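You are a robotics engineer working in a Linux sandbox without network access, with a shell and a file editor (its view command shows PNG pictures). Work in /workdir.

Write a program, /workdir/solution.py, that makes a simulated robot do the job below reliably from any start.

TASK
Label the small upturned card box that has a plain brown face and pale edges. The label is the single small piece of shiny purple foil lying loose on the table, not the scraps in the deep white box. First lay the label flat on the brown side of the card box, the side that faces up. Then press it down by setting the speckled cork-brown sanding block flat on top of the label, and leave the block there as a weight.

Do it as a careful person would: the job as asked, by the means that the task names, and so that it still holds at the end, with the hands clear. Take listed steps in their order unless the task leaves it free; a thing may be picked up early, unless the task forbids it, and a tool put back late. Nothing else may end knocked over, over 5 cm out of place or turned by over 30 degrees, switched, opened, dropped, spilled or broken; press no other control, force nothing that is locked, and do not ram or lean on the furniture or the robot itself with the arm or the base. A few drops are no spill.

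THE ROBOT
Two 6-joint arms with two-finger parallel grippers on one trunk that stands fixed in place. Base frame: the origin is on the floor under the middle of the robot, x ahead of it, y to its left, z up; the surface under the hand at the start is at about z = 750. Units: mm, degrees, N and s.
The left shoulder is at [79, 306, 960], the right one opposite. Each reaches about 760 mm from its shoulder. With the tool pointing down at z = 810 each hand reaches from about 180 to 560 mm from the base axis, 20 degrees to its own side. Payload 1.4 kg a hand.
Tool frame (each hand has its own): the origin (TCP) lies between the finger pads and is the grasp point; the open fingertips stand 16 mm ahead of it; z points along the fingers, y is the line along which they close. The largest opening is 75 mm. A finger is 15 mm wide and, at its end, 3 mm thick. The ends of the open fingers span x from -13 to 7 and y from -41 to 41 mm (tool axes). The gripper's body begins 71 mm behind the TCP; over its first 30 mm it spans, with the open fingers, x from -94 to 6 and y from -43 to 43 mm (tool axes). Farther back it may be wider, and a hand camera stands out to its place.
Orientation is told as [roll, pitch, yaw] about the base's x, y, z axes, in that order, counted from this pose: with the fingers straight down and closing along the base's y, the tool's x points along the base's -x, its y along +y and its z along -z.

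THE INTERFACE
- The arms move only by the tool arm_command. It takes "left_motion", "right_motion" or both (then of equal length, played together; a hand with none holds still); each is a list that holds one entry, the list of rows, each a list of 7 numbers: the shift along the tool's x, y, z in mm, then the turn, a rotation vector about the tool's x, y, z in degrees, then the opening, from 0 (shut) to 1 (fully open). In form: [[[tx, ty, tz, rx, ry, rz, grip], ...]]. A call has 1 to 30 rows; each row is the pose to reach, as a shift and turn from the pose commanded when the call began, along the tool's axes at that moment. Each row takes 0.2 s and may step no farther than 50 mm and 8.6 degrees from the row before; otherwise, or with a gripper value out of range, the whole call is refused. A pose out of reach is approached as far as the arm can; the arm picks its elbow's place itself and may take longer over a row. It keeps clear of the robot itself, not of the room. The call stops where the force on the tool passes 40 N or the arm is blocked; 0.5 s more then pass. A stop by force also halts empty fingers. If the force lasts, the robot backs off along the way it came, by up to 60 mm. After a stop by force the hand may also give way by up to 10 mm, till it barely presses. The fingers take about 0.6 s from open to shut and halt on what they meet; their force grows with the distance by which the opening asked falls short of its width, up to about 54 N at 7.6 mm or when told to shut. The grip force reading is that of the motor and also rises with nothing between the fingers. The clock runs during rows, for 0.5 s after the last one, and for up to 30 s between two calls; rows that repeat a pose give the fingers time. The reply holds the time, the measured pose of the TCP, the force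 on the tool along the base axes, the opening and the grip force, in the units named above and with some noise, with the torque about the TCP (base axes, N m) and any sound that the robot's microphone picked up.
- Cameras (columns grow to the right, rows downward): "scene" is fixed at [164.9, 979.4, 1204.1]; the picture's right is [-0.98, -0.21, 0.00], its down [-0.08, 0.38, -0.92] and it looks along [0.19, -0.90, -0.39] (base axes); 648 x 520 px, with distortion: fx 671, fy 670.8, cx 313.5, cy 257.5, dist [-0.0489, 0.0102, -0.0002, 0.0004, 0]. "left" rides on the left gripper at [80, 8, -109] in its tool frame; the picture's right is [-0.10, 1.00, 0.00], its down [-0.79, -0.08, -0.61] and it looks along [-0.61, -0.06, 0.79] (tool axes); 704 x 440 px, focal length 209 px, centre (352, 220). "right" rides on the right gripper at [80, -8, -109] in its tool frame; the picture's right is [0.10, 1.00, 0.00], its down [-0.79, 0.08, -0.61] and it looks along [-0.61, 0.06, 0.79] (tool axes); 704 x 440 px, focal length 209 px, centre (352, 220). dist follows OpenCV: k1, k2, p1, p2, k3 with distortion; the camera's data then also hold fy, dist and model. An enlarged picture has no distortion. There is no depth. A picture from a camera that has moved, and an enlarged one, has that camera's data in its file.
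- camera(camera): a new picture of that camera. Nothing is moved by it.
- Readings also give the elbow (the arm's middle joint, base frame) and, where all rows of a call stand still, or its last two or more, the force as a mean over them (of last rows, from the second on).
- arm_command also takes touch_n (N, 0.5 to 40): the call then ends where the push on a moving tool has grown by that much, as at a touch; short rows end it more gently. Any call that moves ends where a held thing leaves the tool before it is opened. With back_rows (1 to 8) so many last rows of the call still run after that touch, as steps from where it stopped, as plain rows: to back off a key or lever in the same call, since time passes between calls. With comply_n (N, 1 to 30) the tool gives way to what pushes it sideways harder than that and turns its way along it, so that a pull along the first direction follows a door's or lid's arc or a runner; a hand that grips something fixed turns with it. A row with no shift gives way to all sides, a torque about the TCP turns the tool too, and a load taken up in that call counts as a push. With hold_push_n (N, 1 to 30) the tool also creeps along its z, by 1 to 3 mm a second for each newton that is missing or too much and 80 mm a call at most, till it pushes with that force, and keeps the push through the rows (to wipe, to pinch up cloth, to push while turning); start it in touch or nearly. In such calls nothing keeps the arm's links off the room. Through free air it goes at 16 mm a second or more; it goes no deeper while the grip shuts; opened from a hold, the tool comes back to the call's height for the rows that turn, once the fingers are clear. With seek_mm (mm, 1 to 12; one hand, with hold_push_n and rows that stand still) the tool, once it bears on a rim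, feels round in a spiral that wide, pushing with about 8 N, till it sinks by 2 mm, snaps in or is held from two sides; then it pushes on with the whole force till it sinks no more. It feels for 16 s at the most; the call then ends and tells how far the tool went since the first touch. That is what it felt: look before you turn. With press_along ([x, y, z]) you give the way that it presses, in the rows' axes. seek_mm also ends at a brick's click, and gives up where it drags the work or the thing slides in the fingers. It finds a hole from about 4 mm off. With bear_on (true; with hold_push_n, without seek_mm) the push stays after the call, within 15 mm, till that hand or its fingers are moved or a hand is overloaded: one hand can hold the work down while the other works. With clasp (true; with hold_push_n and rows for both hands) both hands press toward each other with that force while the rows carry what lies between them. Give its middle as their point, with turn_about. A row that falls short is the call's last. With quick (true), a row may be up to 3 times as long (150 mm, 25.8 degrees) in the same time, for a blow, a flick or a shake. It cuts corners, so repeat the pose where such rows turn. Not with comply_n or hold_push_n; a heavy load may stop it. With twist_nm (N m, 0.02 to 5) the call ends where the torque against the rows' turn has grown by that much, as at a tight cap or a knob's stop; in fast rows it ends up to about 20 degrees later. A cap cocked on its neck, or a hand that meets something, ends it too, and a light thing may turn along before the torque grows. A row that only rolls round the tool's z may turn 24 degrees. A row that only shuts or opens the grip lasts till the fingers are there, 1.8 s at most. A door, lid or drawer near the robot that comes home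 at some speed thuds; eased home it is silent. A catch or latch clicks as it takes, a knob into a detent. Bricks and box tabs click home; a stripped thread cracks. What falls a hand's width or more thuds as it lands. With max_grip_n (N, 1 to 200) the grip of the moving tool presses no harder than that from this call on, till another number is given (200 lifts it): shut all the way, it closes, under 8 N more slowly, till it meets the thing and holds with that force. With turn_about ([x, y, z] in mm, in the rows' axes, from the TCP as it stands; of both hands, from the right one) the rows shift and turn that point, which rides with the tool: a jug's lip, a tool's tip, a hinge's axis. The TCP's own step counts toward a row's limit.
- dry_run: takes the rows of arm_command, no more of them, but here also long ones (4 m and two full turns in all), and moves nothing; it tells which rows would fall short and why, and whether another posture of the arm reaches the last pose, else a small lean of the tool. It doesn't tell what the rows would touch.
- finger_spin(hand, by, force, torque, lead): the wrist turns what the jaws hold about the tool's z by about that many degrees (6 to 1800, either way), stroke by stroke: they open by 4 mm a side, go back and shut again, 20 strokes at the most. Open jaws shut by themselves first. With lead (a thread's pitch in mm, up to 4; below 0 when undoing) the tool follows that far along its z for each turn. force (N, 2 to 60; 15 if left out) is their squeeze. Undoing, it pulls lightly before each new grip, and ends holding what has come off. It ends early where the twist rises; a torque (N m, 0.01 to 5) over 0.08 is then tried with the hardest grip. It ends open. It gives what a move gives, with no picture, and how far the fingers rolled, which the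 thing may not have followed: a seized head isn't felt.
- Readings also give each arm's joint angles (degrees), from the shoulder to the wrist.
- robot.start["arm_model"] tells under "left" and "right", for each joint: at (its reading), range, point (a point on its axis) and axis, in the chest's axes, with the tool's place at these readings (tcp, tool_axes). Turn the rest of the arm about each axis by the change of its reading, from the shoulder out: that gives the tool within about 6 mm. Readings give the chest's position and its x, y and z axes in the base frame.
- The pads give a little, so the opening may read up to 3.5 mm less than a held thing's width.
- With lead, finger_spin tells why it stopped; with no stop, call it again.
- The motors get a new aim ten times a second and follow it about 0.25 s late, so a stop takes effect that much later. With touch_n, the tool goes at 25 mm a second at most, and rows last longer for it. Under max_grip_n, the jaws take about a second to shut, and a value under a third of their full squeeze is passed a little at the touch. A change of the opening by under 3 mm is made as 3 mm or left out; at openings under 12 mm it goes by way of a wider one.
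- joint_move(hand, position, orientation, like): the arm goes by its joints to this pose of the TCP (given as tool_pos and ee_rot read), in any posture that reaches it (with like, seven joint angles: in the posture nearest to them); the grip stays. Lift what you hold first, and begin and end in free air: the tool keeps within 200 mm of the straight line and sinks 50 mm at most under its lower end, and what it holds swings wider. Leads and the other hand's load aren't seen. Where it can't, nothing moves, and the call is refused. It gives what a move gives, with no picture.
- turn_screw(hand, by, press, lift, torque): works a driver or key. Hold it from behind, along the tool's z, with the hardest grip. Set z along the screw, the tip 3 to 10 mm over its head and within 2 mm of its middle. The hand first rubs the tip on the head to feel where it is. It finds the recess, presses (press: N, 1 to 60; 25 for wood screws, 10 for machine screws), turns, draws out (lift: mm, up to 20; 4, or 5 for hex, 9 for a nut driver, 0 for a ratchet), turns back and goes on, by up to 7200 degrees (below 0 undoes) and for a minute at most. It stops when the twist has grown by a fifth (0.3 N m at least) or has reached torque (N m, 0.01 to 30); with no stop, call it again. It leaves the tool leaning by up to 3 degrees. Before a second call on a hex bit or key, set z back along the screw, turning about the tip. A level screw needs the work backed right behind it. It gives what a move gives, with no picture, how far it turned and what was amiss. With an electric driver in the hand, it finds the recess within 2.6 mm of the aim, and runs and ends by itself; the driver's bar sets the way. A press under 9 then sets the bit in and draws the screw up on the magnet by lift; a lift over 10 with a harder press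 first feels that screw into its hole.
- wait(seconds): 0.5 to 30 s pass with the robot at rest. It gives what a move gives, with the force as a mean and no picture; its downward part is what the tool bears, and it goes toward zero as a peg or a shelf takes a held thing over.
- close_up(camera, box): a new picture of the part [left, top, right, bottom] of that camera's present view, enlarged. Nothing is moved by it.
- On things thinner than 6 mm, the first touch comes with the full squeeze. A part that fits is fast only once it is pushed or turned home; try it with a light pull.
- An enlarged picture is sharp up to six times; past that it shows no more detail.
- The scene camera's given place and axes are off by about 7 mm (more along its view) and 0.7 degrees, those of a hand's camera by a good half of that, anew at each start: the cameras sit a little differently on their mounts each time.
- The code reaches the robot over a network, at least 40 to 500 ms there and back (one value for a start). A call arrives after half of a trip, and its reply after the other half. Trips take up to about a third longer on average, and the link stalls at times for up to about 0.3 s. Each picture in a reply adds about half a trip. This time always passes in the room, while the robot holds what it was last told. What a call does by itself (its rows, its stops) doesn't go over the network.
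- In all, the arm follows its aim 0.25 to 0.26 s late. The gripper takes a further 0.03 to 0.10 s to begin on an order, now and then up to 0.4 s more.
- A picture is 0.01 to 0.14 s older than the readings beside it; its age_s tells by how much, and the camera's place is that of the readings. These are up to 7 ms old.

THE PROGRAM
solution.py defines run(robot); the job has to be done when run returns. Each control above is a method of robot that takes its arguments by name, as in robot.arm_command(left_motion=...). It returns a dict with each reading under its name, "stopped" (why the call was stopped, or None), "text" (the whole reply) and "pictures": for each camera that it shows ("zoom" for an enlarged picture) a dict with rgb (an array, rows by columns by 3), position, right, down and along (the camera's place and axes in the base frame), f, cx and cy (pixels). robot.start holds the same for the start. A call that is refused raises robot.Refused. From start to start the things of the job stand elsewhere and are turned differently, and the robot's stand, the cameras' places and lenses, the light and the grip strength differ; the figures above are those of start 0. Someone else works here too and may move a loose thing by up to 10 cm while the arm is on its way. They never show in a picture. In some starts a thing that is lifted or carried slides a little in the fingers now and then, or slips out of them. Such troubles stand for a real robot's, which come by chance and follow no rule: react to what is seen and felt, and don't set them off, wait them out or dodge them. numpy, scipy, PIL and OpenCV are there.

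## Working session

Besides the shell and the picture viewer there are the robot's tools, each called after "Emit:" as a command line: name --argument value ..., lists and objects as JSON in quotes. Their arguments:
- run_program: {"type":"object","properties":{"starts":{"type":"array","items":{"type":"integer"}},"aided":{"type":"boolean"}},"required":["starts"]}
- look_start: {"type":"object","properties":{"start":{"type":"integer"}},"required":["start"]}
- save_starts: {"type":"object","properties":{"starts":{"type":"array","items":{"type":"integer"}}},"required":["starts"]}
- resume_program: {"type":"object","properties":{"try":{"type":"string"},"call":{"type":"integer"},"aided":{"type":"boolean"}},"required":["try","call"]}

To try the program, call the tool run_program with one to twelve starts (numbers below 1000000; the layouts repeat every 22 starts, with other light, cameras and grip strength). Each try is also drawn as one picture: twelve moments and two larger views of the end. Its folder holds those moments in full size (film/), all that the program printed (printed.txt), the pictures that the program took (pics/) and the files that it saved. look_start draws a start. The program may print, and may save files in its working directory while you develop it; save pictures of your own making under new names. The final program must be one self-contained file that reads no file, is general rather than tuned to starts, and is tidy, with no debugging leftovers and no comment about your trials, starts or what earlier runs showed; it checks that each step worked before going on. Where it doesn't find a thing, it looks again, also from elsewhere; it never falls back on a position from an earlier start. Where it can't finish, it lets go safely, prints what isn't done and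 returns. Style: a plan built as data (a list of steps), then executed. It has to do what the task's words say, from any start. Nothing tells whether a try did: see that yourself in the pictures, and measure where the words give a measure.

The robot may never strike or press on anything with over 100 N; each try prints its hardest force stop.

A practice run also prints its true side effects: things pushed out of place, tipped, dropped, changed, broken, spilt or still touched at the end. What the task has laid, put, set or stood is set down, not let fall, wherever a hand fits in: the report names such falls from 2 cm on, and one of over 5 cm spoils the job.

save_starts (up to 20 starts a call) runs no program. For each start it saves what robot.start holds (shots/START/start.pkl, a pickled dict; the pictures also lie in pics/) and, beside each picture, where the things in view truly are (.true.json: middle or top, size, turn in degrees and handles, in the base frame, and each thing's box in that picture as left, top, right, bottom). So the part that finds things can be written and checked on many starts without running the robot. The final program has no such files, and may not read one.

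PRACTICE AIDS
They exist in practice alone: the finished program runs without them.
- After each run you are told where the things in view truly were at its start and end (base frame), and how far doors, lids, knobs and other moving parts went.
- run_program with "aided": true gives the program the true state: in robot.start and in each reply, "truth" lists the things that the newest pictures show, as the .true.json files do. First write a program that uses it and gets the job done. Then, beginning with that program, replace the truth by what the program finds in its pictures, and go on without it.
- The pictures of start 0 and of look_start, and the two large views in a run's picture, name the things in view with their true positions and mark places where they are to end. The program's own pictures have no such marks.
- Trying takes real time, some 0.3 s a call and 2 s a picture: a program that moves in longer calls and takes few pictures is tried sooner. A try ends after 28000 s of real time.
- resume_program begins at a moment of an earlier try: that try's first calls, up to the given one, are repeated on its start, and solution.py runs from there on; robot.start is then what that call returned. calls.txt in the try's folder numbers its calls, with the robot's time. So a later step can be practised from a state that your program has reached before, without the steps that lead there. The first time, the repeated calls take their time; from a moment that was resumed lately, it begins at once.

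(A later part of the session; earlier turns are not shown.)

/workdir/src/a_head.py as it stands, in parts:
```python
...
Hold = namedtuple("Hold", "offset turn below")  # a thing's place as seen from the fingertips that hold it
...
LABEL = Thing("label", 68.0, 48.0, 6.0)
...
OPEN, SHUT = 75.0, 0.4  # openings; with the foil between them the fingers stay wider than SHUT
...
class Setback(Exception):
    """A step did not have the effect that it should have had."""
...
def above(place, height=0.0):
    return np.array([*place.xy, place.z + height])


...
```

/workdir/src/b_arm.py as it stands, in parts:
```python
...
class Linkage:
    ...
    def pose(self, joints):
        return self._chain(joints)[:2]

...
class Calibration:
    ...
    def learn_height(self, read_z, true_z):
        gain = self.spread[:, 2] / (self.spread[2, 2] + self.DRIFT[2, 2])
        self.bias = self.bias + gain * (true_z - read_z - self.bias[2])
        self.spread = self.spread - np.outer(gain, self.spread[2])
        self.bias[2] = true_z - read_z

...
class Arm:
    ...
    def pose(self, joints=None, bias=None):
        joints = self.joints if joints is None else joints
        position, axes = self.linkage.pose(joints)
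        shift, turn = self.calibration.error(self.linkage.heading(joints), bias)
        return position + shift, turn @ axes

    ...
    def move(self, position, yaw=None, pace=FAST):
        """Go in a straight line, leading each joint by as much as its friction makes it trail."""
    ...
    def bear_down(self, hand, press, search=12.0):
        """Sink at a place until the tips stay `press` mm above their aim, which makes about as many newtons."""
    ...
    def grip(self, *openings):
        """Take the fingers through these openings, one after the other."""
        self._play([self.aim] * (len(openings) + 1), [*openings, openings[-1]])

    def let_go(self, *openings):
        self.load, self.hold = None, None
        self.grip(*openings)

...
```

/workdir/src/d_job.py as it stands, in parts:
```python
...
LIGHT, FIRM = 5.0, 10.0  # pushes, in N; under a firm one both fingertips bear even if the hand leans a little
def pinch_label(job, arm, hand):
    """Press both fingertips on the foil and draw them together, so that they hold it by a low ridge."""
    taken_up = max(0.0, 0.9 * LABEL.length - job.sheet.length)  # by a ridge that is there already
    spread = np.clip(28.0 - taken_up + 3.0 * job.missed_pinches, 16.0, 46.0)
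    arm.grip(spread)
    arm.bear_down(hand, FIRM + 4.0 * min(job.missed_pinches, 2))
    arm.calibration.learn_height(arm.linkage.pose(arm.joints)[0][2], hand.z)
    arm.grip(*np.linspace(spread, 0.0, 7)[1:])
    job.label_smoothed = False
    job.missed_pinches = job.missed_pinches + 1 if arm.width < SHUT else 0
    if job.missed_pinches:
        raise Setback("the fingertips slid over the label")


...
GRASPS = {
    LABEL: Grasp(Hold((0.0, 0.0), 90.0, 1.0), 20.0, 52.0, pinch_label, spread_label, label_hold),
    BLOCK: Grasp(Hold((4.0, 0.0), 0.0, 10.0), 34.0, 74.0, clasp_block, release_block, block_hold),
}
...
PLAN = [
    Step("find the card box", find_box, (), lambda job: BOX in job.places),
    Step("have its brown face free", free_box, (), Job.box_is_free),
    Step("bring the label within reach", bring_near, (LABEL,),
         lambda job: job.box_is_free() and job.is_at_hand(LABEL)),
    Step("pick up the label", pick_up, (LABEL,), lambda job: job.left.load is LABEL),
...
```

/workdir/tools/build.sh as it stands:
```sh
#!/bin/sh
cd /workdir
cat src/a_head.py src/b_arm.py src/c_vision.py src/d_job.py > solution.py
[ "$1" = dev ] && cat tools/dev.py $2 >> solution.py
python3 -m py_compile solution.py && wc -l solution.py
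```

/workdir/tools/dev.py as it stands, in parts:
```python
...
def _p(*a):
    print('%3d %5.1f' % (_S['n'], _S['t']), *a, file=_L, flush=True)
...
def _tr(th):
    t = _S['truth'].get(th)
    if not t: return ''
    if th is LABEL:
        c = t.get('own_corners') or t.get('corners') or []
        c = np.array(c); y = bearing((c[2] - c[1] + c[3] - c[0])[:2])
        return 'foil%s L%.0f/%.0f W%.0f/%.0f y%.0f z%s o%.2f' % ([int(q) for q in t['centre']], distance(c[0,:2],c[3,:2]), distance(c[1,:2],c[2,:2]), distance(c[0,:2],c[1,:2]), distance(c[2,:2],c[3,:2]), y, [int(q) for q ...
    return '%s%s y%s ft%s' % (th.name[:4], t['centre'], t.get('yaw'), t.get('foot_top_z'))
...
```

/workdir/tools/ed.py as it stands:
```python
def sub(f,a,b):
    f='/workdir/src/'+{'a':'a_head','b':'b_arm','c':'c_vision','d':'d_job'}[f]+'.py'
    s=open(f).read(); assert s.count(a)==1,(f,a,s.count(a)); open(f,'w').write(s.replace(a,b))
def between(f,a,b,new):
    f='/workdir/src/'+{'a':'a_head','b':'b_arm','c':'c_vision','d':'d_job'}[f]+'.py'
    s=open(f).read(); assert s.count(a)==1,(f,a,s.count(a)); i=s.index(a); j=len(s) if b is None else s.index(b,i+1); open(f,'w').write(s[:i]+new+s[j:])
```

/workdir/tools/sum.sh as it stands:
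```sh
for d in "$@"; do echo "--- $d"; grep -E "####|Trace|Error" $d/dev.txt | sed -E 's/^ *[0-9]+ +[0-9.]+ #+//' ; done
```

View /workdir/runs/029_start30/zooms.png

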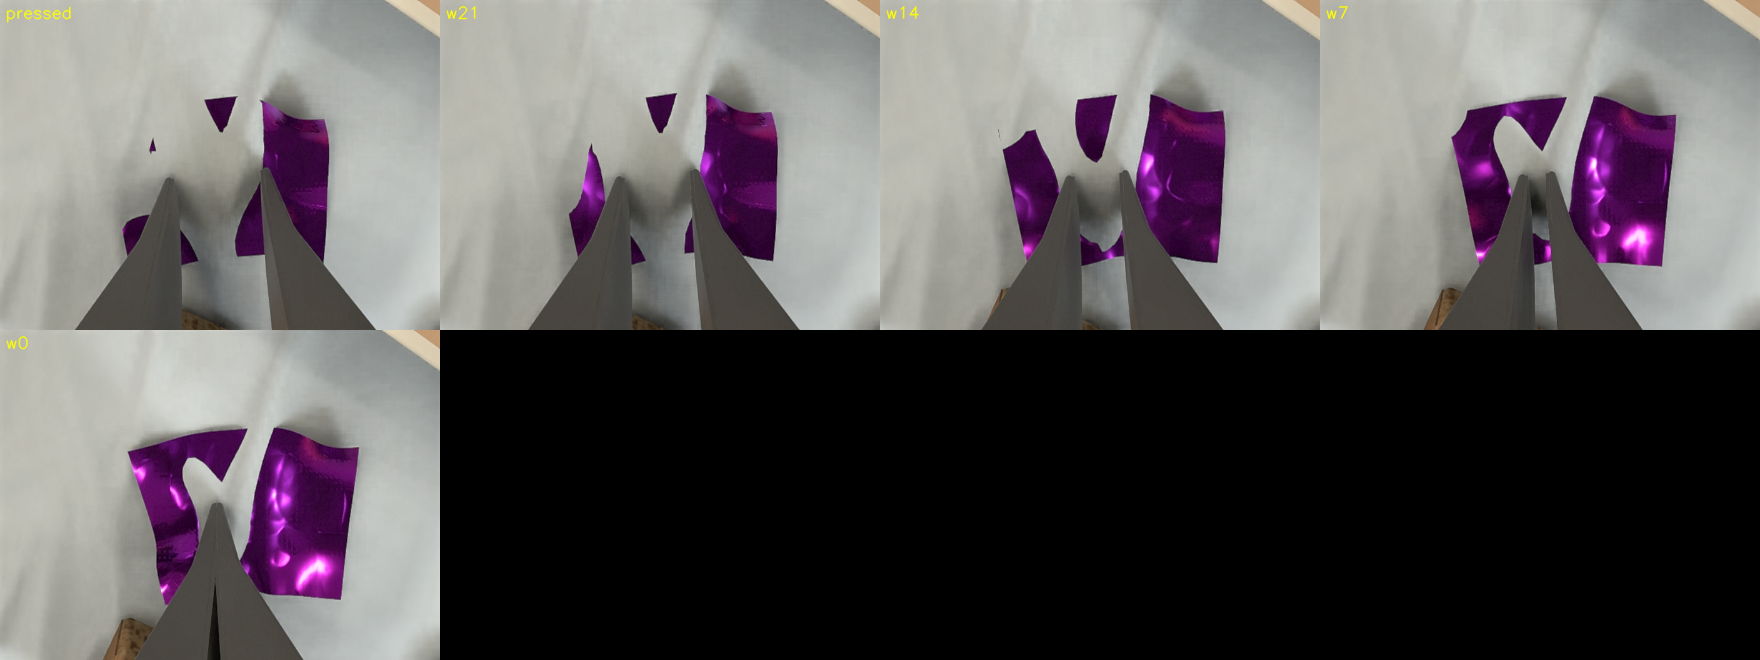

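```bash
cd /workdir; cat > tools/x2.py <<'E'

# experiment: edge pinch with close-ups
PRESS,SPREAD,OFF=7.0,24.0,-34.0
_Z=[]
def _zoom(arm,tag,box=(252,120,452,260)):
    im=arm.robot.close_up(camera=arm.side,box=list(box))['pictures']['zoom']['rgb']
    im=cv2.resize(np.ascontiguousarray(im[...,::-1]),(400,280)); im=(255*(im/255.)**0.7).astype(np.uint8); cv2.putText(im,tag,(5,18),0,0.55,(0,255,255),1,cv2.LINE_AA); _Z.append(im)
    z=_Z+[im*0]*(-len(_Z)%4); cv2.imwrite('zooms.png',np.vstack([np.hstack(z[i:i+4]) for i in range(0,len(z),4)]))
def pinch_label(job, arm, hand):
    arm.grip(SPREAD)
    arm.bear_down(hand, press=PRESS); _zoom(arm,'pressed')
    arm.calibration.learn_height(arm.linkage.pose(arm.joints)[0][2], hand.z)
    for w in (15,8,0):
        arm.grip(w+4,w); _zoom(arm,'w%d'%w); _p('#### w%.1f'%arm.width, _tr(LABEL))
    job.label_smoothed = False
    if arm.width < 0.4:
        raise Setback("the fingertips slid over the label")
def spread_label(arm, hand):
    _zoom(arm,'held')
    arm.bear_down(hand, LIGHT); _zoom(arm,'down')
    arm.let_go(6.0, 12.0); _zoom(arm,'w12'); _p('#### w%.1f'%arm.width, _tr(LABEL))
    arm.move(above(hand,20)); arm.grip(OPEN); _zoom(arm,'after',(252,90,452,230))
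GRASPS[LABEL]=GRASPS[LABEL]._replace(take=pinch_label,release=spread_label,hold=Hold((0.0,OFF),90.0,1.0))
def label_hold(view):
    return view.arm.hold._replace(offset=(0.0,OFF*0.8)) if view.arm.width>0.4 else None
GRASPS[LABEL]=GRASPS[LABEL]._replace(measure=label_hold)
PLAN[:]=PLAN[:5]
MOST_SETBACKS=0
E
sh tools/build.sh dev tools/x2.py
```

```text
1268 solution.py
```

Emit:
run_program --starts '[30,35]' --aided true

```text
start 30: the program ran to its end; ended at 40 s after 22 calls; force stops 0; side effects: none; picture: runs/030_start30/film.png
truly, at the start (base frame, mm): offcut of foil middle [425.0, 205.0, 754.0], its own corners [[383.0, 211.0, 761.0], [406.0, 169.0, 754.0], [467.0, 200.0, 756.0], [442.0, 241.0, 760.0]], 100% lying open; upturned card box middle [437.0, 332.0, 784.0], turned -3.0 degrees; sanding block middle [432.0, 104.0, 765.0], turned 85.0 degrees; free end of the tape middle [383.0, -178.0, 828.0], slid to 0.0 (shut 0.0, open 45.0); wooden box middle [419.0, 630.0, 846.0], turned 159.0 degrees; swivel lid middle [598.0, 343.0, 780.0], turned to 128.7 degrees (shut 0.0, open 135.0); swivel lid middle [423.0, 646.0, 851.0], turned to -0.0 degrees (shut 0.0, open 135.0); tape roll middle [467.0, -176.0, 808.0], turned to 0.0 degrees (shut 0.0, open 360.0); red tape dispenser middle [455.0, -176.0, 798.0], turned -89.0 degrees; swivel lid middle [356.0, 662.0, 810.0], turned to -0.0 degrees (shut 0.0, open 135.0); wooden pot middle [598.0, 278.0, 761.0], turned -80.0 degrees; wooden box middle [600.0, 255.0, 763.0], turned -86.0 degrees; wooden pot middle [540.0, 188.0, 758.0], turned -50.0 degrees; wooden box middle [357.0, 678.0, 809.0], turned 169.0 degrees; wooden box middle [460.0, 677.0, 823.0], turned -70.0 degrees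; swivel lid middle [547.0, 656.0, 866.0], turned to -0.0 degrees (shut 0.0, open 135.0)
truly, at the end (base frame, mm): offcut of foil middle [410.0, 244.0, 753.0], its own corners [[381.0, 214.0, 752.0], [426.0, 219.0, 753.0], [437.0, 271.0, 750.0], [397.0, 266.0, 764.0]], 93% lying open; upturned card box middle [437.0, 332.0, 784.0], turned -3.0 degrees; sanding block middle [432.0, 104.0, 765.0], turned 85.0 degrees; free end of the tape middle [383.0, -178.0, 828.0], slid to 0.0 (shut 0.0, open 45.0); red gift box lid middle [436.0, -366.0, 783.0], turned -93.0 degrees; small patterned box middle [432.0, -247.0, 758.0], turned -92.0 degrees; tape roll middle [467.0, -176.0, 808.0], turned to 0.0 degrees (shut 0.0, open 360.0); red tape dispenser middle [455.0, -176.0, 798.0], turned -89.0 degrees; lattice lid middle [465.0, -569.0, 784.0], turned to -0.0 degrees (shut 0.0, open 100.0); lattice incense box middle [465.0, -568.0, 765.0], turned -5.0 degrees; wooden pot middle [540.0, 188.0, 758.0], turned -50.0 degrees; swivel lid middle [598.0, 343.0, 780.0], turned to 128.7 degrees (shut 0.0, open 135.0); wooden pot middle [598.0, 278.0, 761.0], turned -80.0 degrees; wooden box middle [600.0, 255.0, 763.0], turned -86.0 degrees; ribbon reel middle [633.0, -268.0, 774.0], turned -90.0 degrees; ribbon reel middle [638.0, -361.0, 774.0], turned -70.0 degrees
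truly, parts that move: free end of the tape slides from 0 (shut) to 45 (open) mm: 0 at the start, 0 to 0 on the way, 0 at the end; swivel lid turns from 0 (shut) to 135 (open) degrees: 128.7 at the start, 128.7 to 128.7 on the way, 128.7 at the end; swivel lid turns from 0 (shut) to 135 (open) degrees: -0 at the start, -0 to -0 on the way, -0 at the end; tape roll turns from 0 (shut) to 360 (open) degrees: 0 at the start, 0 to 0 on the way, 0 at the end; swivel lid turns from 0 (shut) to 135 (open) degrees: -0 at the start, -0 to -0 on the way, -0 at the end; swivel lid turns from 0 (shut) to 135 (open) degrees: -0 at the start, -0 to -0 on the way, -0 at the end; swivel lid turns from 0 (shut) to 135 (open) degrees: 128.7 at the start, 128.7 to 128.7 on the way, 128.7 at the end; lattice lid turns from 0 (shut) to 100 (open) degrees: -0 at the start, -0 to -0 on the way, -0 at the end
pick up the label: the fingertips slid over the label
Not done: pick up the label; lay the label on the box

start 35: the program ran to its end; ended at 40 s after 22 calls; force stops 0; side effects: none; picture: runs/030_start35/film.png
truly, at the start (base frame, mm): offcut of foil middle [275.0, 55.0, 754.0], its own corners [[233.0, 61.0, 761.0], [256.0, 19.0, 754.0], [317.0, 50.0, 756.0], [292.0, 91.0, 760.0]], 100% lying open; upturned card box middle [259.0, 253.0, 784.0], turned -83.0 degrees; sanding block middle [325.0, -83.0, 765.0], turned 34.0 degrees; wooden pot middle [390.0, 38.0, 758.0], turned -50.0 degrees; wooden box middle [269.0, 480.0, 846.0], turned 159.0 degrees; swivel lid middle [273.0, 496.0, 851.0], turned to -0.0 degrees (shut 0.0, open 135.0); swivel lid middle [447.0, 193.0, 780.0], turned to 128.7 degrees (shut 0.0, open 135.0); swivel lid middle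 [397.0, 506.0, 866.0], turned to -0.0 degrees (shut 0.0, open 135.0); wooden box middle [397.0, 506.0, 849.0], turned -157.0 degrees; wooden box middle [450.0, 105.0, 763.0], turned -86.0 degrees; wooden box middle [310.0, 527.0, 823.0], turned -70.0 degrees; wooden pot middle [448.0, 128.0, 761.0], turned -80.0 degrees; wooden pot lid middle [507.0, -138.0, 782.0], turned -108.0 degrees; swivel lid middle [206.0, 512.0, 810.0], turned to -0.0 degrees (shut 0.0, open 135.0); wooden pot middle [505.0, -159.0, 779.0], turned -115.0 degrees; free end of the tape middle [233.0, -328.0, 828.0], slid to 0.0 (shut 0.0, open 45.0)
truly, at the end (base frame, mm): offcut of foil middle [283.0, 68.0, 756.0], its own corners [[245.0, 81.0, 756.0], [265.0, 36.0, 756.0], [314.0, 62.0, 771.0], [297.0, 94.0, 750.0]], 79% lying open; upturned card box middle [259.0, 253.0, 784.0], turned -83.0 degrees; sanding block middle [325.0, -83.0, 765.0], turned 34.0 degrees; free end of the tape middle [233.0, -328.0, 828.0], slid to 0.0 (shut 0.0, open 45.0); tape roll middle [317.0, -326.0, 808.0], turned to 0.0 degrees (shut 0.0, open 360.0); ball of spoilt foil middle [449.0, -406.0, 910.0], turned 98.0 degrees; red tape dispenser middle [305.0, -326.0, 798.0], turned -89.0 degrees; small patterned box middle [282.0, -397.0, 758.0], turned -92.0 degrees; red gift box lid middle [286.0, -516.0, 783.0], turned -93.0 degrees; ball of spoilt foil middle [466.0, -543.0, 910.0], turned 67.0 degrees; swivel lid middle [447.0, 193.0, 780.0], turned to 128.7 degrees (shut 0.0, open 135.0); wooden pot middle [500.0, -316.0, 779.0], turned -75.0 degrees; offcut of foil middle [503.0, -535.0, 932.0], its own corners [[453.0, -519.0, 933.0], [469.0, -571.0, 938.0], [553.0, -549.0, 938.0], [537.0, -498.0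, 932.0]], 100% lying open; ribbon reel middle [483.0, -418.0, 774.0], turned -90.0 degrees; wooden pot middle [502.0, -227.0, 780.0], turned -95.0 degrees; deep white box middle [553.0, -470.0, 894.0], turned -77.0 degrees
truly, parts that move: swivel lid turns from 0 (shut) to 135 (open) degrees: -0 at the start, -0 to -0 on the way, -0 at the end; swivel lid turns from 0 (shut) to 135 (open) degrees: 128.7 at the start, 128.7 to 128.7 on the way, 128.7 at the end; swivel lid turns from 0 (shut) to 135 (open) degrees: -0 at the start, -0 to -0 on the way, -0 at the end; swivel lid turns from 0 (shut) to 135 (open) degrees: -0 at the start, -0 to -0 on the way, -0 at the end; free end of the tape slides from 0 (shut) to 45 (open) mm: 0 at the start, 0 to 0 on the way, 0 at the end; tape roll turns from 0 (shut) to 360 (open) degrees: 0 at the start, 0 to 0 on the way, 0 at the end; swivel lid turns from 0 (shut) to 135 (open) degrees: 128.7 at the start, -0 to 128.7 on the way, 128.7 at the end
pick up the label: the fingertips slid over the label
Not done: pick up the label; lay the label on the box
```

```bash
cd /workdir; sh tools/sum.sh runs/030_* | cut -c1-150 | uniq; python3 -c "
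import cv2,glob,numpy as np
cv2.imwrite('view/a.png',np.vstack([cv2.imread(f) for f in sorted(glob.glob('runs/030_*/zooms.png'))]))"
```

```text
--- runs/030_start30
 w14.9 foil[428, 207, 753] L67/68 W48/48 y26 z[7, 0, 0, 6] o1.00
 w9.0 foil[430, 204, 753] L51/63 W49/39 y27 z[7, 5, 0, 10] o0.98
 w0.3 foil[433, 208, 755] L51/63 W48/39 y26 z[12, 7, 0, 10] o0.97
!!!!! pick up the label Setback('the fingertips slid over the label') foil[433, 208, 755] L51/63 W48/39 y26 z[12, 7, 0, 10] o0.97
 END t40 foil[410, 244, 753] L54/53 W45/40 y75 z[2, 3, 0, 14] o0.93 card[437.0, 332.0, 784.0] y-3.0 ft[750.0, 819.0] sand[432.0, 104.0, 765.0] y85.0 f
--- runs/030_start35
 w15.2 foil[277, 57, 754] L67/69 W47/48 y27 z[11, 1, 0, 7] o1.00
 w8.3 foil[279, 59, 754] L48/64 W48/40 y18 z[0, 6, 1, 9] o0.90
 w0.0 foil[287, 65, 760] L45/57 W46/41 y21 z[28, 15, 8, 0] o0.72
!!!!! pick up the label Setback('the fingertips slid over the label') foil[287, 65, 760] L45/57 W46/41 y21 z[28, 15, 8, 0] o0.72
 END t40 foil[283, 68, 756] L54/55 W49/36 y21 z[6, 6, 21, 0] o0.79 card[259.0, 253.0, 784.0] y-83.0 ft[750.0, 819.0] sand[325.0, -83.0, 765.0] y34.0 f
```

View /workdir/view/a.png

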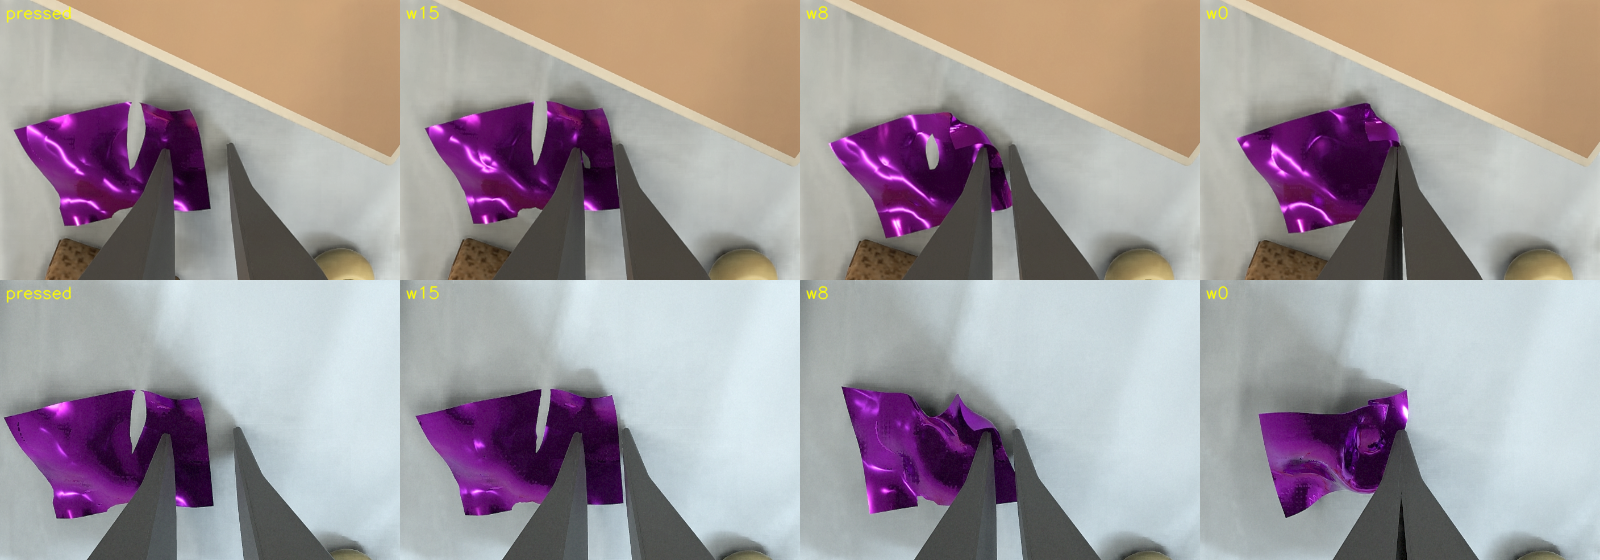

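```bash
cd /workdir; PYTHONPATH=tools python3 - <<'E'
from ed import *
sub('d','''    if job.missed_pinches:
        raise''','''    if job.missed_pinches:
        arm.grip(spread)
        raise''')
E
cat > tools/x3.py <<'E'

# experiment: quick pinch
PRESS,SPREAD=6.0,24.0
def pinch_label(job, arm, hand):
    arm.grip(SPREAD)
    arm.bear_down(hand, press=PRESS)
    arm.calibration.learn_height(arm.linkage.pose(arm.joints)[0][2], hand.z)
    arm.grip(0.0); _p('#### w%.1f'%arm.width, _tr(LABEL))
    job.label_smoothed = False
    if arm.width < 0.4:
        arm.grip(SPREAD)
        raise Setback("the fingertips slid over the label")
def spread_label(arm, hand):
    arm.bear_down(hand, LIGHT)
    arm.let_go(8.0)
    arm.bear_down(hand, 7.0)
    arm.grip(36.0)
GRASPS[LABEL]=GRASPS[LABEL]._replace(take=pinch_label,release=spread_label)
PLAN[:]=PLAN[:5]
MOST_SETBACKS=0
E
sh tools/build.sh dev tools/x3.py
```

```text
1261 solution.py
```

Emit:
run_program --starts '[23,30,35,39]' --aided true

```text
start 23: the program ran to its end; ended at 41 s after 17 calls; force stops 0; side effects: none; picture: runs/031_start23/film.png
truly, at the start (base frame, mm): offcut of foil middle [325.0, -45.0, 754.0], its own corners [[283.0, -39.0, 761.0], [306.0, -81.0, 754.0], [367.0, -50.0, 756.0], [342.0, -9.0, 760.0]], 100% lying open; upturned card box middle [336.0, 166.0, 784.0], turned 174.0 degrees; sanding block middle [395.0, -168.0, 765.0], turned 115.0 degrees; wooden pot middle [440.0, -62.0, 758.0], turned -50.0 degrees; swivel lid middle [497.0, 93.0, 780.0], turned to 128.7 degrees (shut 0.0, open 135.0); wooden box middle [319.0, 380.0, 846.0], turned 159.0 degrees; swivel lid middle [323.0, 396.0, 851.0], turned to -0.0 degrees (shut 0.0, open 135.0); wooden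 pot middle [498.0, 28.0, 761.0], turned -80.0 degrees; wooden pot lid middle [557.0, -238.0, 782.0], turned -108.0 degrees; swivel lid middle [447.0, 406.0, 866.0], turned to -0.0 degrees (shut 0.0, open 135.0); wooden pot middle [555.0, -259.0, 779.0], turned -115.0 degrees; wooden box middle [500.0, 5.0, 763.0], turned -86.0 degrees; wooden box middle [447.0, 406.0, 849.0], turned -157.0 degrees; wooden box middle [360.0, 427.0, 823.0], turned -70.0 degrees; wooden pot lid middle [553.0, -292.0, 774.0], turned -87.0 degrees; wooden pot middle [586.0, -250.0, 783.0], turned 123.0 degrees
truly, at the end (base frame, mm): offcut of foil middle [335.0, -36.0, 753.0], its own corners [[293.0, -32.0, 752.0], [318.0, -72.0, 759.0], [376.0, -41.0, 758.0], [351.0, -1.0, 763.0]], 100% lying open; upturned card box middle [336.0, 166.0, 784.0], turned 174.0 degrees; sanding block middle [395.0, -168.0, 765.0], turned 115.0 degrees; wooden box middle [319.0, 380.0, 846.0], turned 159.0 degrees; swivel lid middle [323.0, 396.0, 851.0], turned to -0.0 degrees (shut 0.0, open 135.0); free end of the tape middle [283.0, -428.0, 828.0], slid to 0.0 (shut 0.0, open 45.0); wooden box middle [257.0, 428.0, 809.0], turned 169.0 degrees; swivel lid middle [311.0, 514.0, 881.0], turned to 0.0 degrees (shut 0.0, open 135.0); swivel lid middle [290.0, 471.0, 827.0], turned to -0.0 degrees (shut 0.0, open 135.0); wooden box middle [259.0, 462.0, 809.0], turned 173.0 degrees; wooden box middle [311.0, 514.0, 864.0], turned -130.0 degrees; tape roll middle [367.0, -426.0, 808.0], turned to 0.0 degrees (shut 0.0, open 360.0); swivel lid middle [447.0, 406.0, 866.0], turned to -0.0 degrees (shut 0.0, open 135.0); wooden box middle [447.0, 406.0, 849.0], turned -157.0 degrees; red tape dispenser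 middle [355.0, -426.0, 798.0], turned -89.0 degrees; small patterned box middle [332.0, -497.0, 758.0], turned -92.0 degrees
truly, parts that move: swivel lid turns from 0 (shut) to 135 (open) degrees: 128.7 at the start, 128.7 to 128.7 on the way, 128.7 at the end; swivel lid turns from 0 (shut) to 135 (open) degrees: -0 at the start, -0 to -0 on the way, -0 at the end; swivel lid turns from 0 (shut) to 135 (open) degrees: -0 at the start, -0 to -0 on the way, -0 at the end; swivel lid turns from 0 (shut) to 135 (open) degrees: 0 at the start, 0 to 0 on the way, 0 at the end; swivel lid turns from 0 (shut) to 135 (open) degrees: -0 at the start, -0 to -0 on the way, -0 at the end; tape roll turns from 0 (shut) to 360 (open) degrees: 0 at the start, 0 to 0 on the way, 0 at the end; free end of the tape slides from 0 (shut) to 45 (open) mm: 0 at the start, 0 to 0 on the way, 0 at the end; swivel lid turns from 0 (shut) to 135 (open) degrees: 128.7 at the start, 128.7 to 128.7 on the way, 128.7 at the end
pick up the label: the fingertips slid over the label
Not done: pick up the label; lay the label on the box

start 30: the program ran to its end; ended at 32 s after 17 calls; force stops 0; side effects: none; picture: runs/031_start30/film.png
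truly, at the start (base frame, mm): offcut of foil middle [425.0, 205.0, 754.0], its own corners [[383.0, 211.0, 761.0], [406.0, 169.0, 754.0], [467.0, 200.0, 756.0], [442.0, 241.0, 760.0]], 100% lying open; upturned card box middle [437.0, 332.0, 784.0], turned -3.0 degrees; sanding block middle [432.0, 104.0, 765.0], turned 85.0 degrees; free end of the tape middle [383.0, -178.0, 828.0], slid to 0.0 (shut 0.0, open 45.0); wooden box middle [419.0, 630.0, 846.0], turned 159.0 degrees; swivel lid middle [598.0, 343.0, 780.0], turned to 128.7 degrees (shut 0.0, open 135.0); swivel lid middle [423.0, 646.0, 851.0], turned to -0.0 degrees (shut 0.0, open 135.0); tape roll middle [467.0, -176.0, 808.0], turned to 0.0 degrees (shut 0.0, open 360.0); red tape dispenser middle [455.0, -176.0, 798.0], turned -89.0 degrees; swivel lid middle [356.0, 662.0, 810.0], turned to -0.0 degrees (shut 0.0, open 135.0); wooden pot middle [598.0, 278.0, 761.0], turned -80.0 degrees; wooden box middle [600.0, 255.0, 763.0], turned -86.0 degrees; wooden pot middle [540.0, 188.0, 758.0], turned -50.0 degrees; wooden box middle [357.0, 678.0, 809.0], turned 169.0 degrees; wooden box middle [460.0, 677.0, 823.0], turned -70.0 degrees; swivel lid middle [547.0, 656.0, 866.0], turned to -0.0 degrees (shut 0.0, open 135.0)
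truly, at the end (base frame, mm): offcut of foil middle [426.0, 207.0, 753.0], its own corners [[387.0, 215.0, 757.0], [407.0, 175.0, 765.0], [465.0, 199.0, 759.0], [443.0, 240.0, 763.0]], 100% lying open; upturned card box middle [437.0, 332.0, 784.0], turned -3.0 degrees; sanding block middle [432.0, 104.0, 765.0], turned 85.0 degrees; free end of the tape middle [383.0, -178.0, 828.0], slid to 0.0 (shut 0.0, open 45.0); red gift box lid middle [436.0, -366.0, 783.0], turned -93.0 degrees; small patterned box middle [432.0, -247.0, 758.0], turned -92.0 degrees; tape roll middle [467.0, -176.0, 808.0], turned to 0.0 degrees (shut 0.0, open 360.0); red tape dispenser middle [455.0, -176.0, 798.0], turned -89.0 degrees; lattice lid middle [465.0, -569.0, 784.0], turned to -0.0 degrees (shut 0.0, open 100.0); lattice incense box middle [465.0, -568.0, 765.0], turned -5.0 degrees; wooden pot middle [540.0, 188.0, 758.0], turned -50.0 degrees; swivel lid middle [598.0, 343.0, 780.0], turned to 128.7 degrees (shut 0.0, open 135.0); wooden pot middle [598.0, 278.0, 761.0], turned -80.0 degrees; wooden box middle [600.0, 255.0, 763.0], turned -86.0 degrees; ribbon reel middle [633.0, -268.0, 774.0], turned -90.0 degrees; ribbon reel middle [638.0, -361.0, 774.0], turned -70.0 degrees
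truly, parts that move: free end of the tape slides from 0 (shut) to 45 (open) mm: 0 at the start, 0 to 0 on the way, 0 at the end; swivel lid turns from 0 (shut) to 135 (open) degrees: 128.7 at the start, 128.7 to 128.7 on the way, 128.7 at the end; swivel lid turns from 0 (shut) to 135 (open) degrees: -0 at the start, -0 to -0 on the way, -0 at the end; tape roll turns from 0 (shut) to 360 (open) degrees: 0 at the start, 0 to 0 on the way, 0 at the end; swivel lid turns from 0 (shut) to 135 (open) degrees: -0 at the start, -0 to -0 on the way, -0 at the end; swivel lid turns from 0 (shut) to 135 (open) degrees: -0 at the start, -0 to -0 on the way, -0 at the end; swivel lid turns from 0 (shut) to 135 (open) degrees: 128.7 at the start, 128.7 to 128.7 on the way, 128.7 at the end; lattice lid turns from 0 (shut) to 100 (open) degrees: -0 at the start, -0 to -0 on the way, -0 at the end
pick up the label: the fingertips slid over the label
Not done: pick up the label; lay the label on the box

start 35: the program ran to its end; ended at 35 s after 17 calls; force stops 0; side effects: none; picture: runs/031_start35/film.png
truly, at the start (base frame, mm): offcut of foil middle [275.0, 55.0, 754.0], its own corners [[233.0, 61.0, 761.0], [256.0, 19.0, 754.0], [317.0, 50.0, 756.0], [292.0, 91.0, 760.0]], 100% lying open; upturned card box middle [259.0, 253.0, 784.0], turned -83.0 degrees; sanding block middle [325.0, -83.0, 765.0], turned 34.0 degrees; wooden pot middle [390.0, 38.0, 758.0], turned -50.0 degrees; wooden box middle [269.0, 480.0, 846.0], turned 159.0 degrees; swivel lid middle [273.0, 496.0, 851.0], turned to -0.0 degrees (shut 0.0, open 135.0); swivel lid middle [447.0, 193.0, 780.0], turned to 128.7 degrees (shut 0.0, open 135.0); swivel lid middle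 [397.0, 506.0, 866.0], turned to -0.0 degrees (shut 0.0, open 135.0); wooden box middle [397.0, 506.0, 849.0], turned -157.0 degrees; wooden box middle [450.0, 105.0, 763.0], turned -86.0 degrees; wooden box middle [310.0, 527.0, 823.0], turned -70.0 degrees; wooden pot middle [448.0, 128.0, 761.0], turned -80.0 degrees; wooden pot lid middle [507.0, -138.0, 782.0], turned -108.0 degrees; swivel lid middle [206.0, 512.0, 810.0], turned to -0.0 degrees (shut 0.0, open 135.0); wooden pot middle [505.0, -159.0, 779.0], turned -115.0 degrees; free end of the tape middle [233.0, -328.0, 828.0], slid to 0.0 (shut 0.0, open 45.0)
truly, at the end (base frame, mm): offcut of foil middle [273.0, 55.0, 752.0], its own corners [[232.0, 62.0, 750.0], [254.0, 22.0, 759.0], [313.0, 48.0, 758.0], [292.0, 91.0, 759.0]], 100% lying open; upturned card box middle [259.0, 253.0, 784.0], turned -83.0 degrees; sanding block middle [325.0, -83.0, 765.0], turned 34.0 degrees; free end of the tape middle [233.0, -328.0, 828.0], slid to 0.0 (shut 0.0, open 45.0); tape roll middle [317.0, -326.0, 808.0], turned to 0.0 degrees (shut 0.0, open 360.0); ball of spoilt foil middle [449.0, -406.0, 910.0], turned 98.0 degrees; red tape dispenser middle [305.0, -326.0, 798.0], turned -89.0 degrees; small patterned box middle [282.0, -397.0, 758.0], turned -92.0 degrees; red gift box lid middle [286.0, -516.0, 783.0], turned -93.0 degrees; ball of spoilt foil middle [466.0, -543.0, 910.0], turned 67.0 degrees; swivel lid middle [447.0, 193.0, 780.0], turned to 128.7 degrees (shut 0.0, open 135.0); wooden pot middle [500.0, -316.0, 779.0], turned -75.0 degrees; offcut of foil middle [503.0, -535.0, 932.0], its own corners [[453.0, -519.0, 933.0], [469.0, -571.0, 938.0], [553.0, -549.0, 938.0], [537.0, -498.0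, 932.0]], 100% lying open; ribbon reel middle [483.0, -418.0, 774.0], turned -90.0 degrees; wooden pot middle [502.0, -227.0, 780.0], turned -95.0 degrees; deep white box middle [553.0, -470.0, 894.0], turned -77.0 degrees
truly, parts that move: swivel lid turns from 0 (shut) to 135 (open) degrees: -0 at the start, -0 to -0 on the way, -0 at the end; swivel lid turns from 0 (shut) to 135 (open) degrees: 128.7 at the start, 128.7 to 128.7 on the way, 128.7 at the end; swivel lid turns from 0 (shut) to 135 (open) degrees: -0 at the start, -0 to -0 on the way, -0 at the end; swivel lid turns from 0 (shut) to 135 (open) degrees: -0 at the start, -0 to -0 on the way, -0 at the end; free end of the tape slides from 0 (shut) to 45 (open) mm: 0 at the start, 0 to 0 on the way, 0 at the end; tape roll turns from 0 (shut) to 360 (open) degrees: 0 at the start, 0 to 0 on the way, 0 at the end; swivel lid turns from 0 (shut) to 135 (open) degrees: 128.7 at the start, -0 to 128.7 on the way, 128.7 at the end
pick up the label: the fingertips slid over the label
Not done: pick up the label; lay the label on the box

start 39: the program ran to its end; ended at 49 s after 32 calls; force stops 0; side effects: none; picture: runs/031_start39/film.png
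truly, at the start (base frame, mm): offcut of foil middle [275.0, 55.0, 754.0], its own corners [[233.0, 61.0, 761.0], [256.0, 19.0, 754.0], [317.0, 50.0, 756.0], [292.0, 91.0, 760.0]], 100% lying open; upturned card box middle [328.0, 301.0, 784.0], turned -58.0 degrees; sanding block middle [276.0, -132.0, 765.0], turned -101.0 degrees; wooden pot middle [390.0, 38.0, 758.0], turned -50.0 degrees; wooden pot lid middle [507.0, -138.0, 782.0], turned -108.0 degrees; wooden pot middle [505.0, -159.0, 779.0], turned -115.0 degrees; wooden pot lid middle [503.0, -192.0, 774.0], turned -87.0 degrees; swivel lid middle [447.0, 193.0, 780.0], turned to 128.7 degrees (shut 0.0, open 135.0); wooden pot middle [536.0, -150.0, 783.0], turned 123.0 degrees; wooden box middle [450.0, 105.0, 763.0], turned -86.0 degrees; wooden pot middle [535.0, -136.0, 762.0], turned 165.0 degrees; wooden pot middle [497.0, -205.0, 762.0], turned -142.0 degrees; wooden pot lid middle [534.0, -177.0, 774.0], turned -86.0 degrees; wooden pot middle [502.0, -227.0, 780.0], turned -95.0 degrees; wooden pot middle [448.0, 128.0, 761.0], turned -80.0 degrees; tape roll middle [317.0, -326.0, 808.0], turned to 0.0 degrees (shut 0.0, open 360.0)
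truly, at the end (base frame, mm): offcut of foil middle [328.0, 296.0, 823.0], its own corners [[291.0, 298.0, 825.0], [321.0, 264.0, 829.0], [364.0, 295.0, 829.0], [338.0, 328.0, 833.0]], 85% lying open; upturned card box middle [328.0, 301.0, 784.0], turned -58.0 degrees; sanding block middle [276.0, -132.0, 765.0], turned -101.0 degrees; free end of the tape middle [233.0, -328.0, 828.0], slid to 0.0 (shut 0.0, open 45.0); tape roll middle [317.0, -326.0, 808.0], turned to 0.0 degrees (shut 0.0, open 360.0); swivel lid middle [447.0, 193.0, 780.0], turned to 128.7 degrees (shut 0.0, open 135.0); red tape dispenser middle [305.0, -326.0, 798.0], turned -89.0 degrees; wooden box middle [269.0, 480.0, 846.0], turned 159.0 degrees; ball of spoilt foil middle [449.0, -406.0, 910.0], turned 98.0 degrees; swivel lid middle [273.0, 496.0, 851.0], turned to -0.0 degrees (shut 0.0, open 135.0); swivel lid middle [397.0, 506.0, 866.0], turned to -0.0 degrees (shut 0.0, open 135.0); small patterned box middle [282.0, -397.0, 758.0], turned -92.0 degrees; wooden box middle [397.0, 506.0, 849.0], turned -157.0 degrees; wooden pot middle [448.0, 128.0, 761.0], turned -80.0 degrees; offcut of foil middle [461.0, -466.0, 933.0], its own corners [[422.0, -427.0, 920.0], [449.0, -521.0, 932.0], [502.0, -505.0, 946.0], [476.0, -413.0, 927.0]], 100% lying open; wooden box middle [450.0, 105.0, 763.0], turned -86.0 degrees
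truly, parts that move: swivel lid turns from 0 (shut) to 135 (open) degrees: 128.7 at the start, 128.7 to 128.7 on the way, 128.7 at the end; tape roll turns from 0 (shut) to 360 (open) degrees: 0 at the start, 0 to 0 on the way, 0 at the end; free end of the tape slides from 0 (shut) to 45 (open) mm: 0 at the start, 0 to 0 on the way, 0 at the end; swivel lid turns from 0 (shut) to 135 (open) degrees: 128.7 at the start, 128.7 to 128.7 on the way, 128.7 at the end; swivel lid turns from 0 (shut) to 135 (open) degrees: -0 at the start, -0 to -0 on the way, -0 at the end; swivel lid turns from 0 (shut) to 135 (open) degrees: -0 at the start, -0 to -0 on the way, -0 at the end; swivel lid turns from 0 (shut) to 135 (open) degrees: 0 at the start, 0 to 0 on the way, 0 at the end; swivel lid turns from 0 (shut) to 135 (open) degrees: 0 at the start, 0 to 0 on the way, 0 at the end
Done: the label lies on the box, under the sanding block.
```

```bash
cd /workdir; sh tools/sum.sh runs/031_* | grep -vE "^ (lay|smoo|set|END) |withdrawn sand" | cut -c1-150 | uniq
```

```text
--- runs/031_start23
 w0.0 foil[332, -39, 753] L65/65 W46/47 y27 z[0, 9, 7, 13] o1.00
!!!!! pick up the label Setback('the fingertips slid over the label') foil[335, -37, 753] L65/66 W48/47 y28 z[0, 5, 6, 12] o1.00
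--- runs/031_start30
 w0.0 foil[430, 208, 754] L59/61 W44/46 y24 z[0, 6, 6, 9] o0.98
!!!!! pick up the label Setback('the fingertips slid over the label') foil[428, 206, 753] L61/64 W44/48 y25 z[0, 6, 1, 6] o1.00
--- runs/031_start35
 w0.0 foil[281, 59, 755] L62/61 W44/48 y24 z[0, 11, 15, 19] o0.99
!!!!! pick up the label Setback('the fingertips slid over the label') foil[273, 55, 752] L66/64 W46/47 y24 z[0, 9, 8, 10] o1.00
--- runs/031_start39
 w1.3 foil[275, 54, 754] L48/46 W45/41 y26 z[0, 5, 5, 11] o0.71
 pick foil[273, 54, 865] L50/47 W45/41 y26 z[0, 13, 10, 15] o0.70 
   withdrawn foil[328, 296, 823] L56/53 W45/42 y34 z[0, 4, 4, 8] o0.85
```

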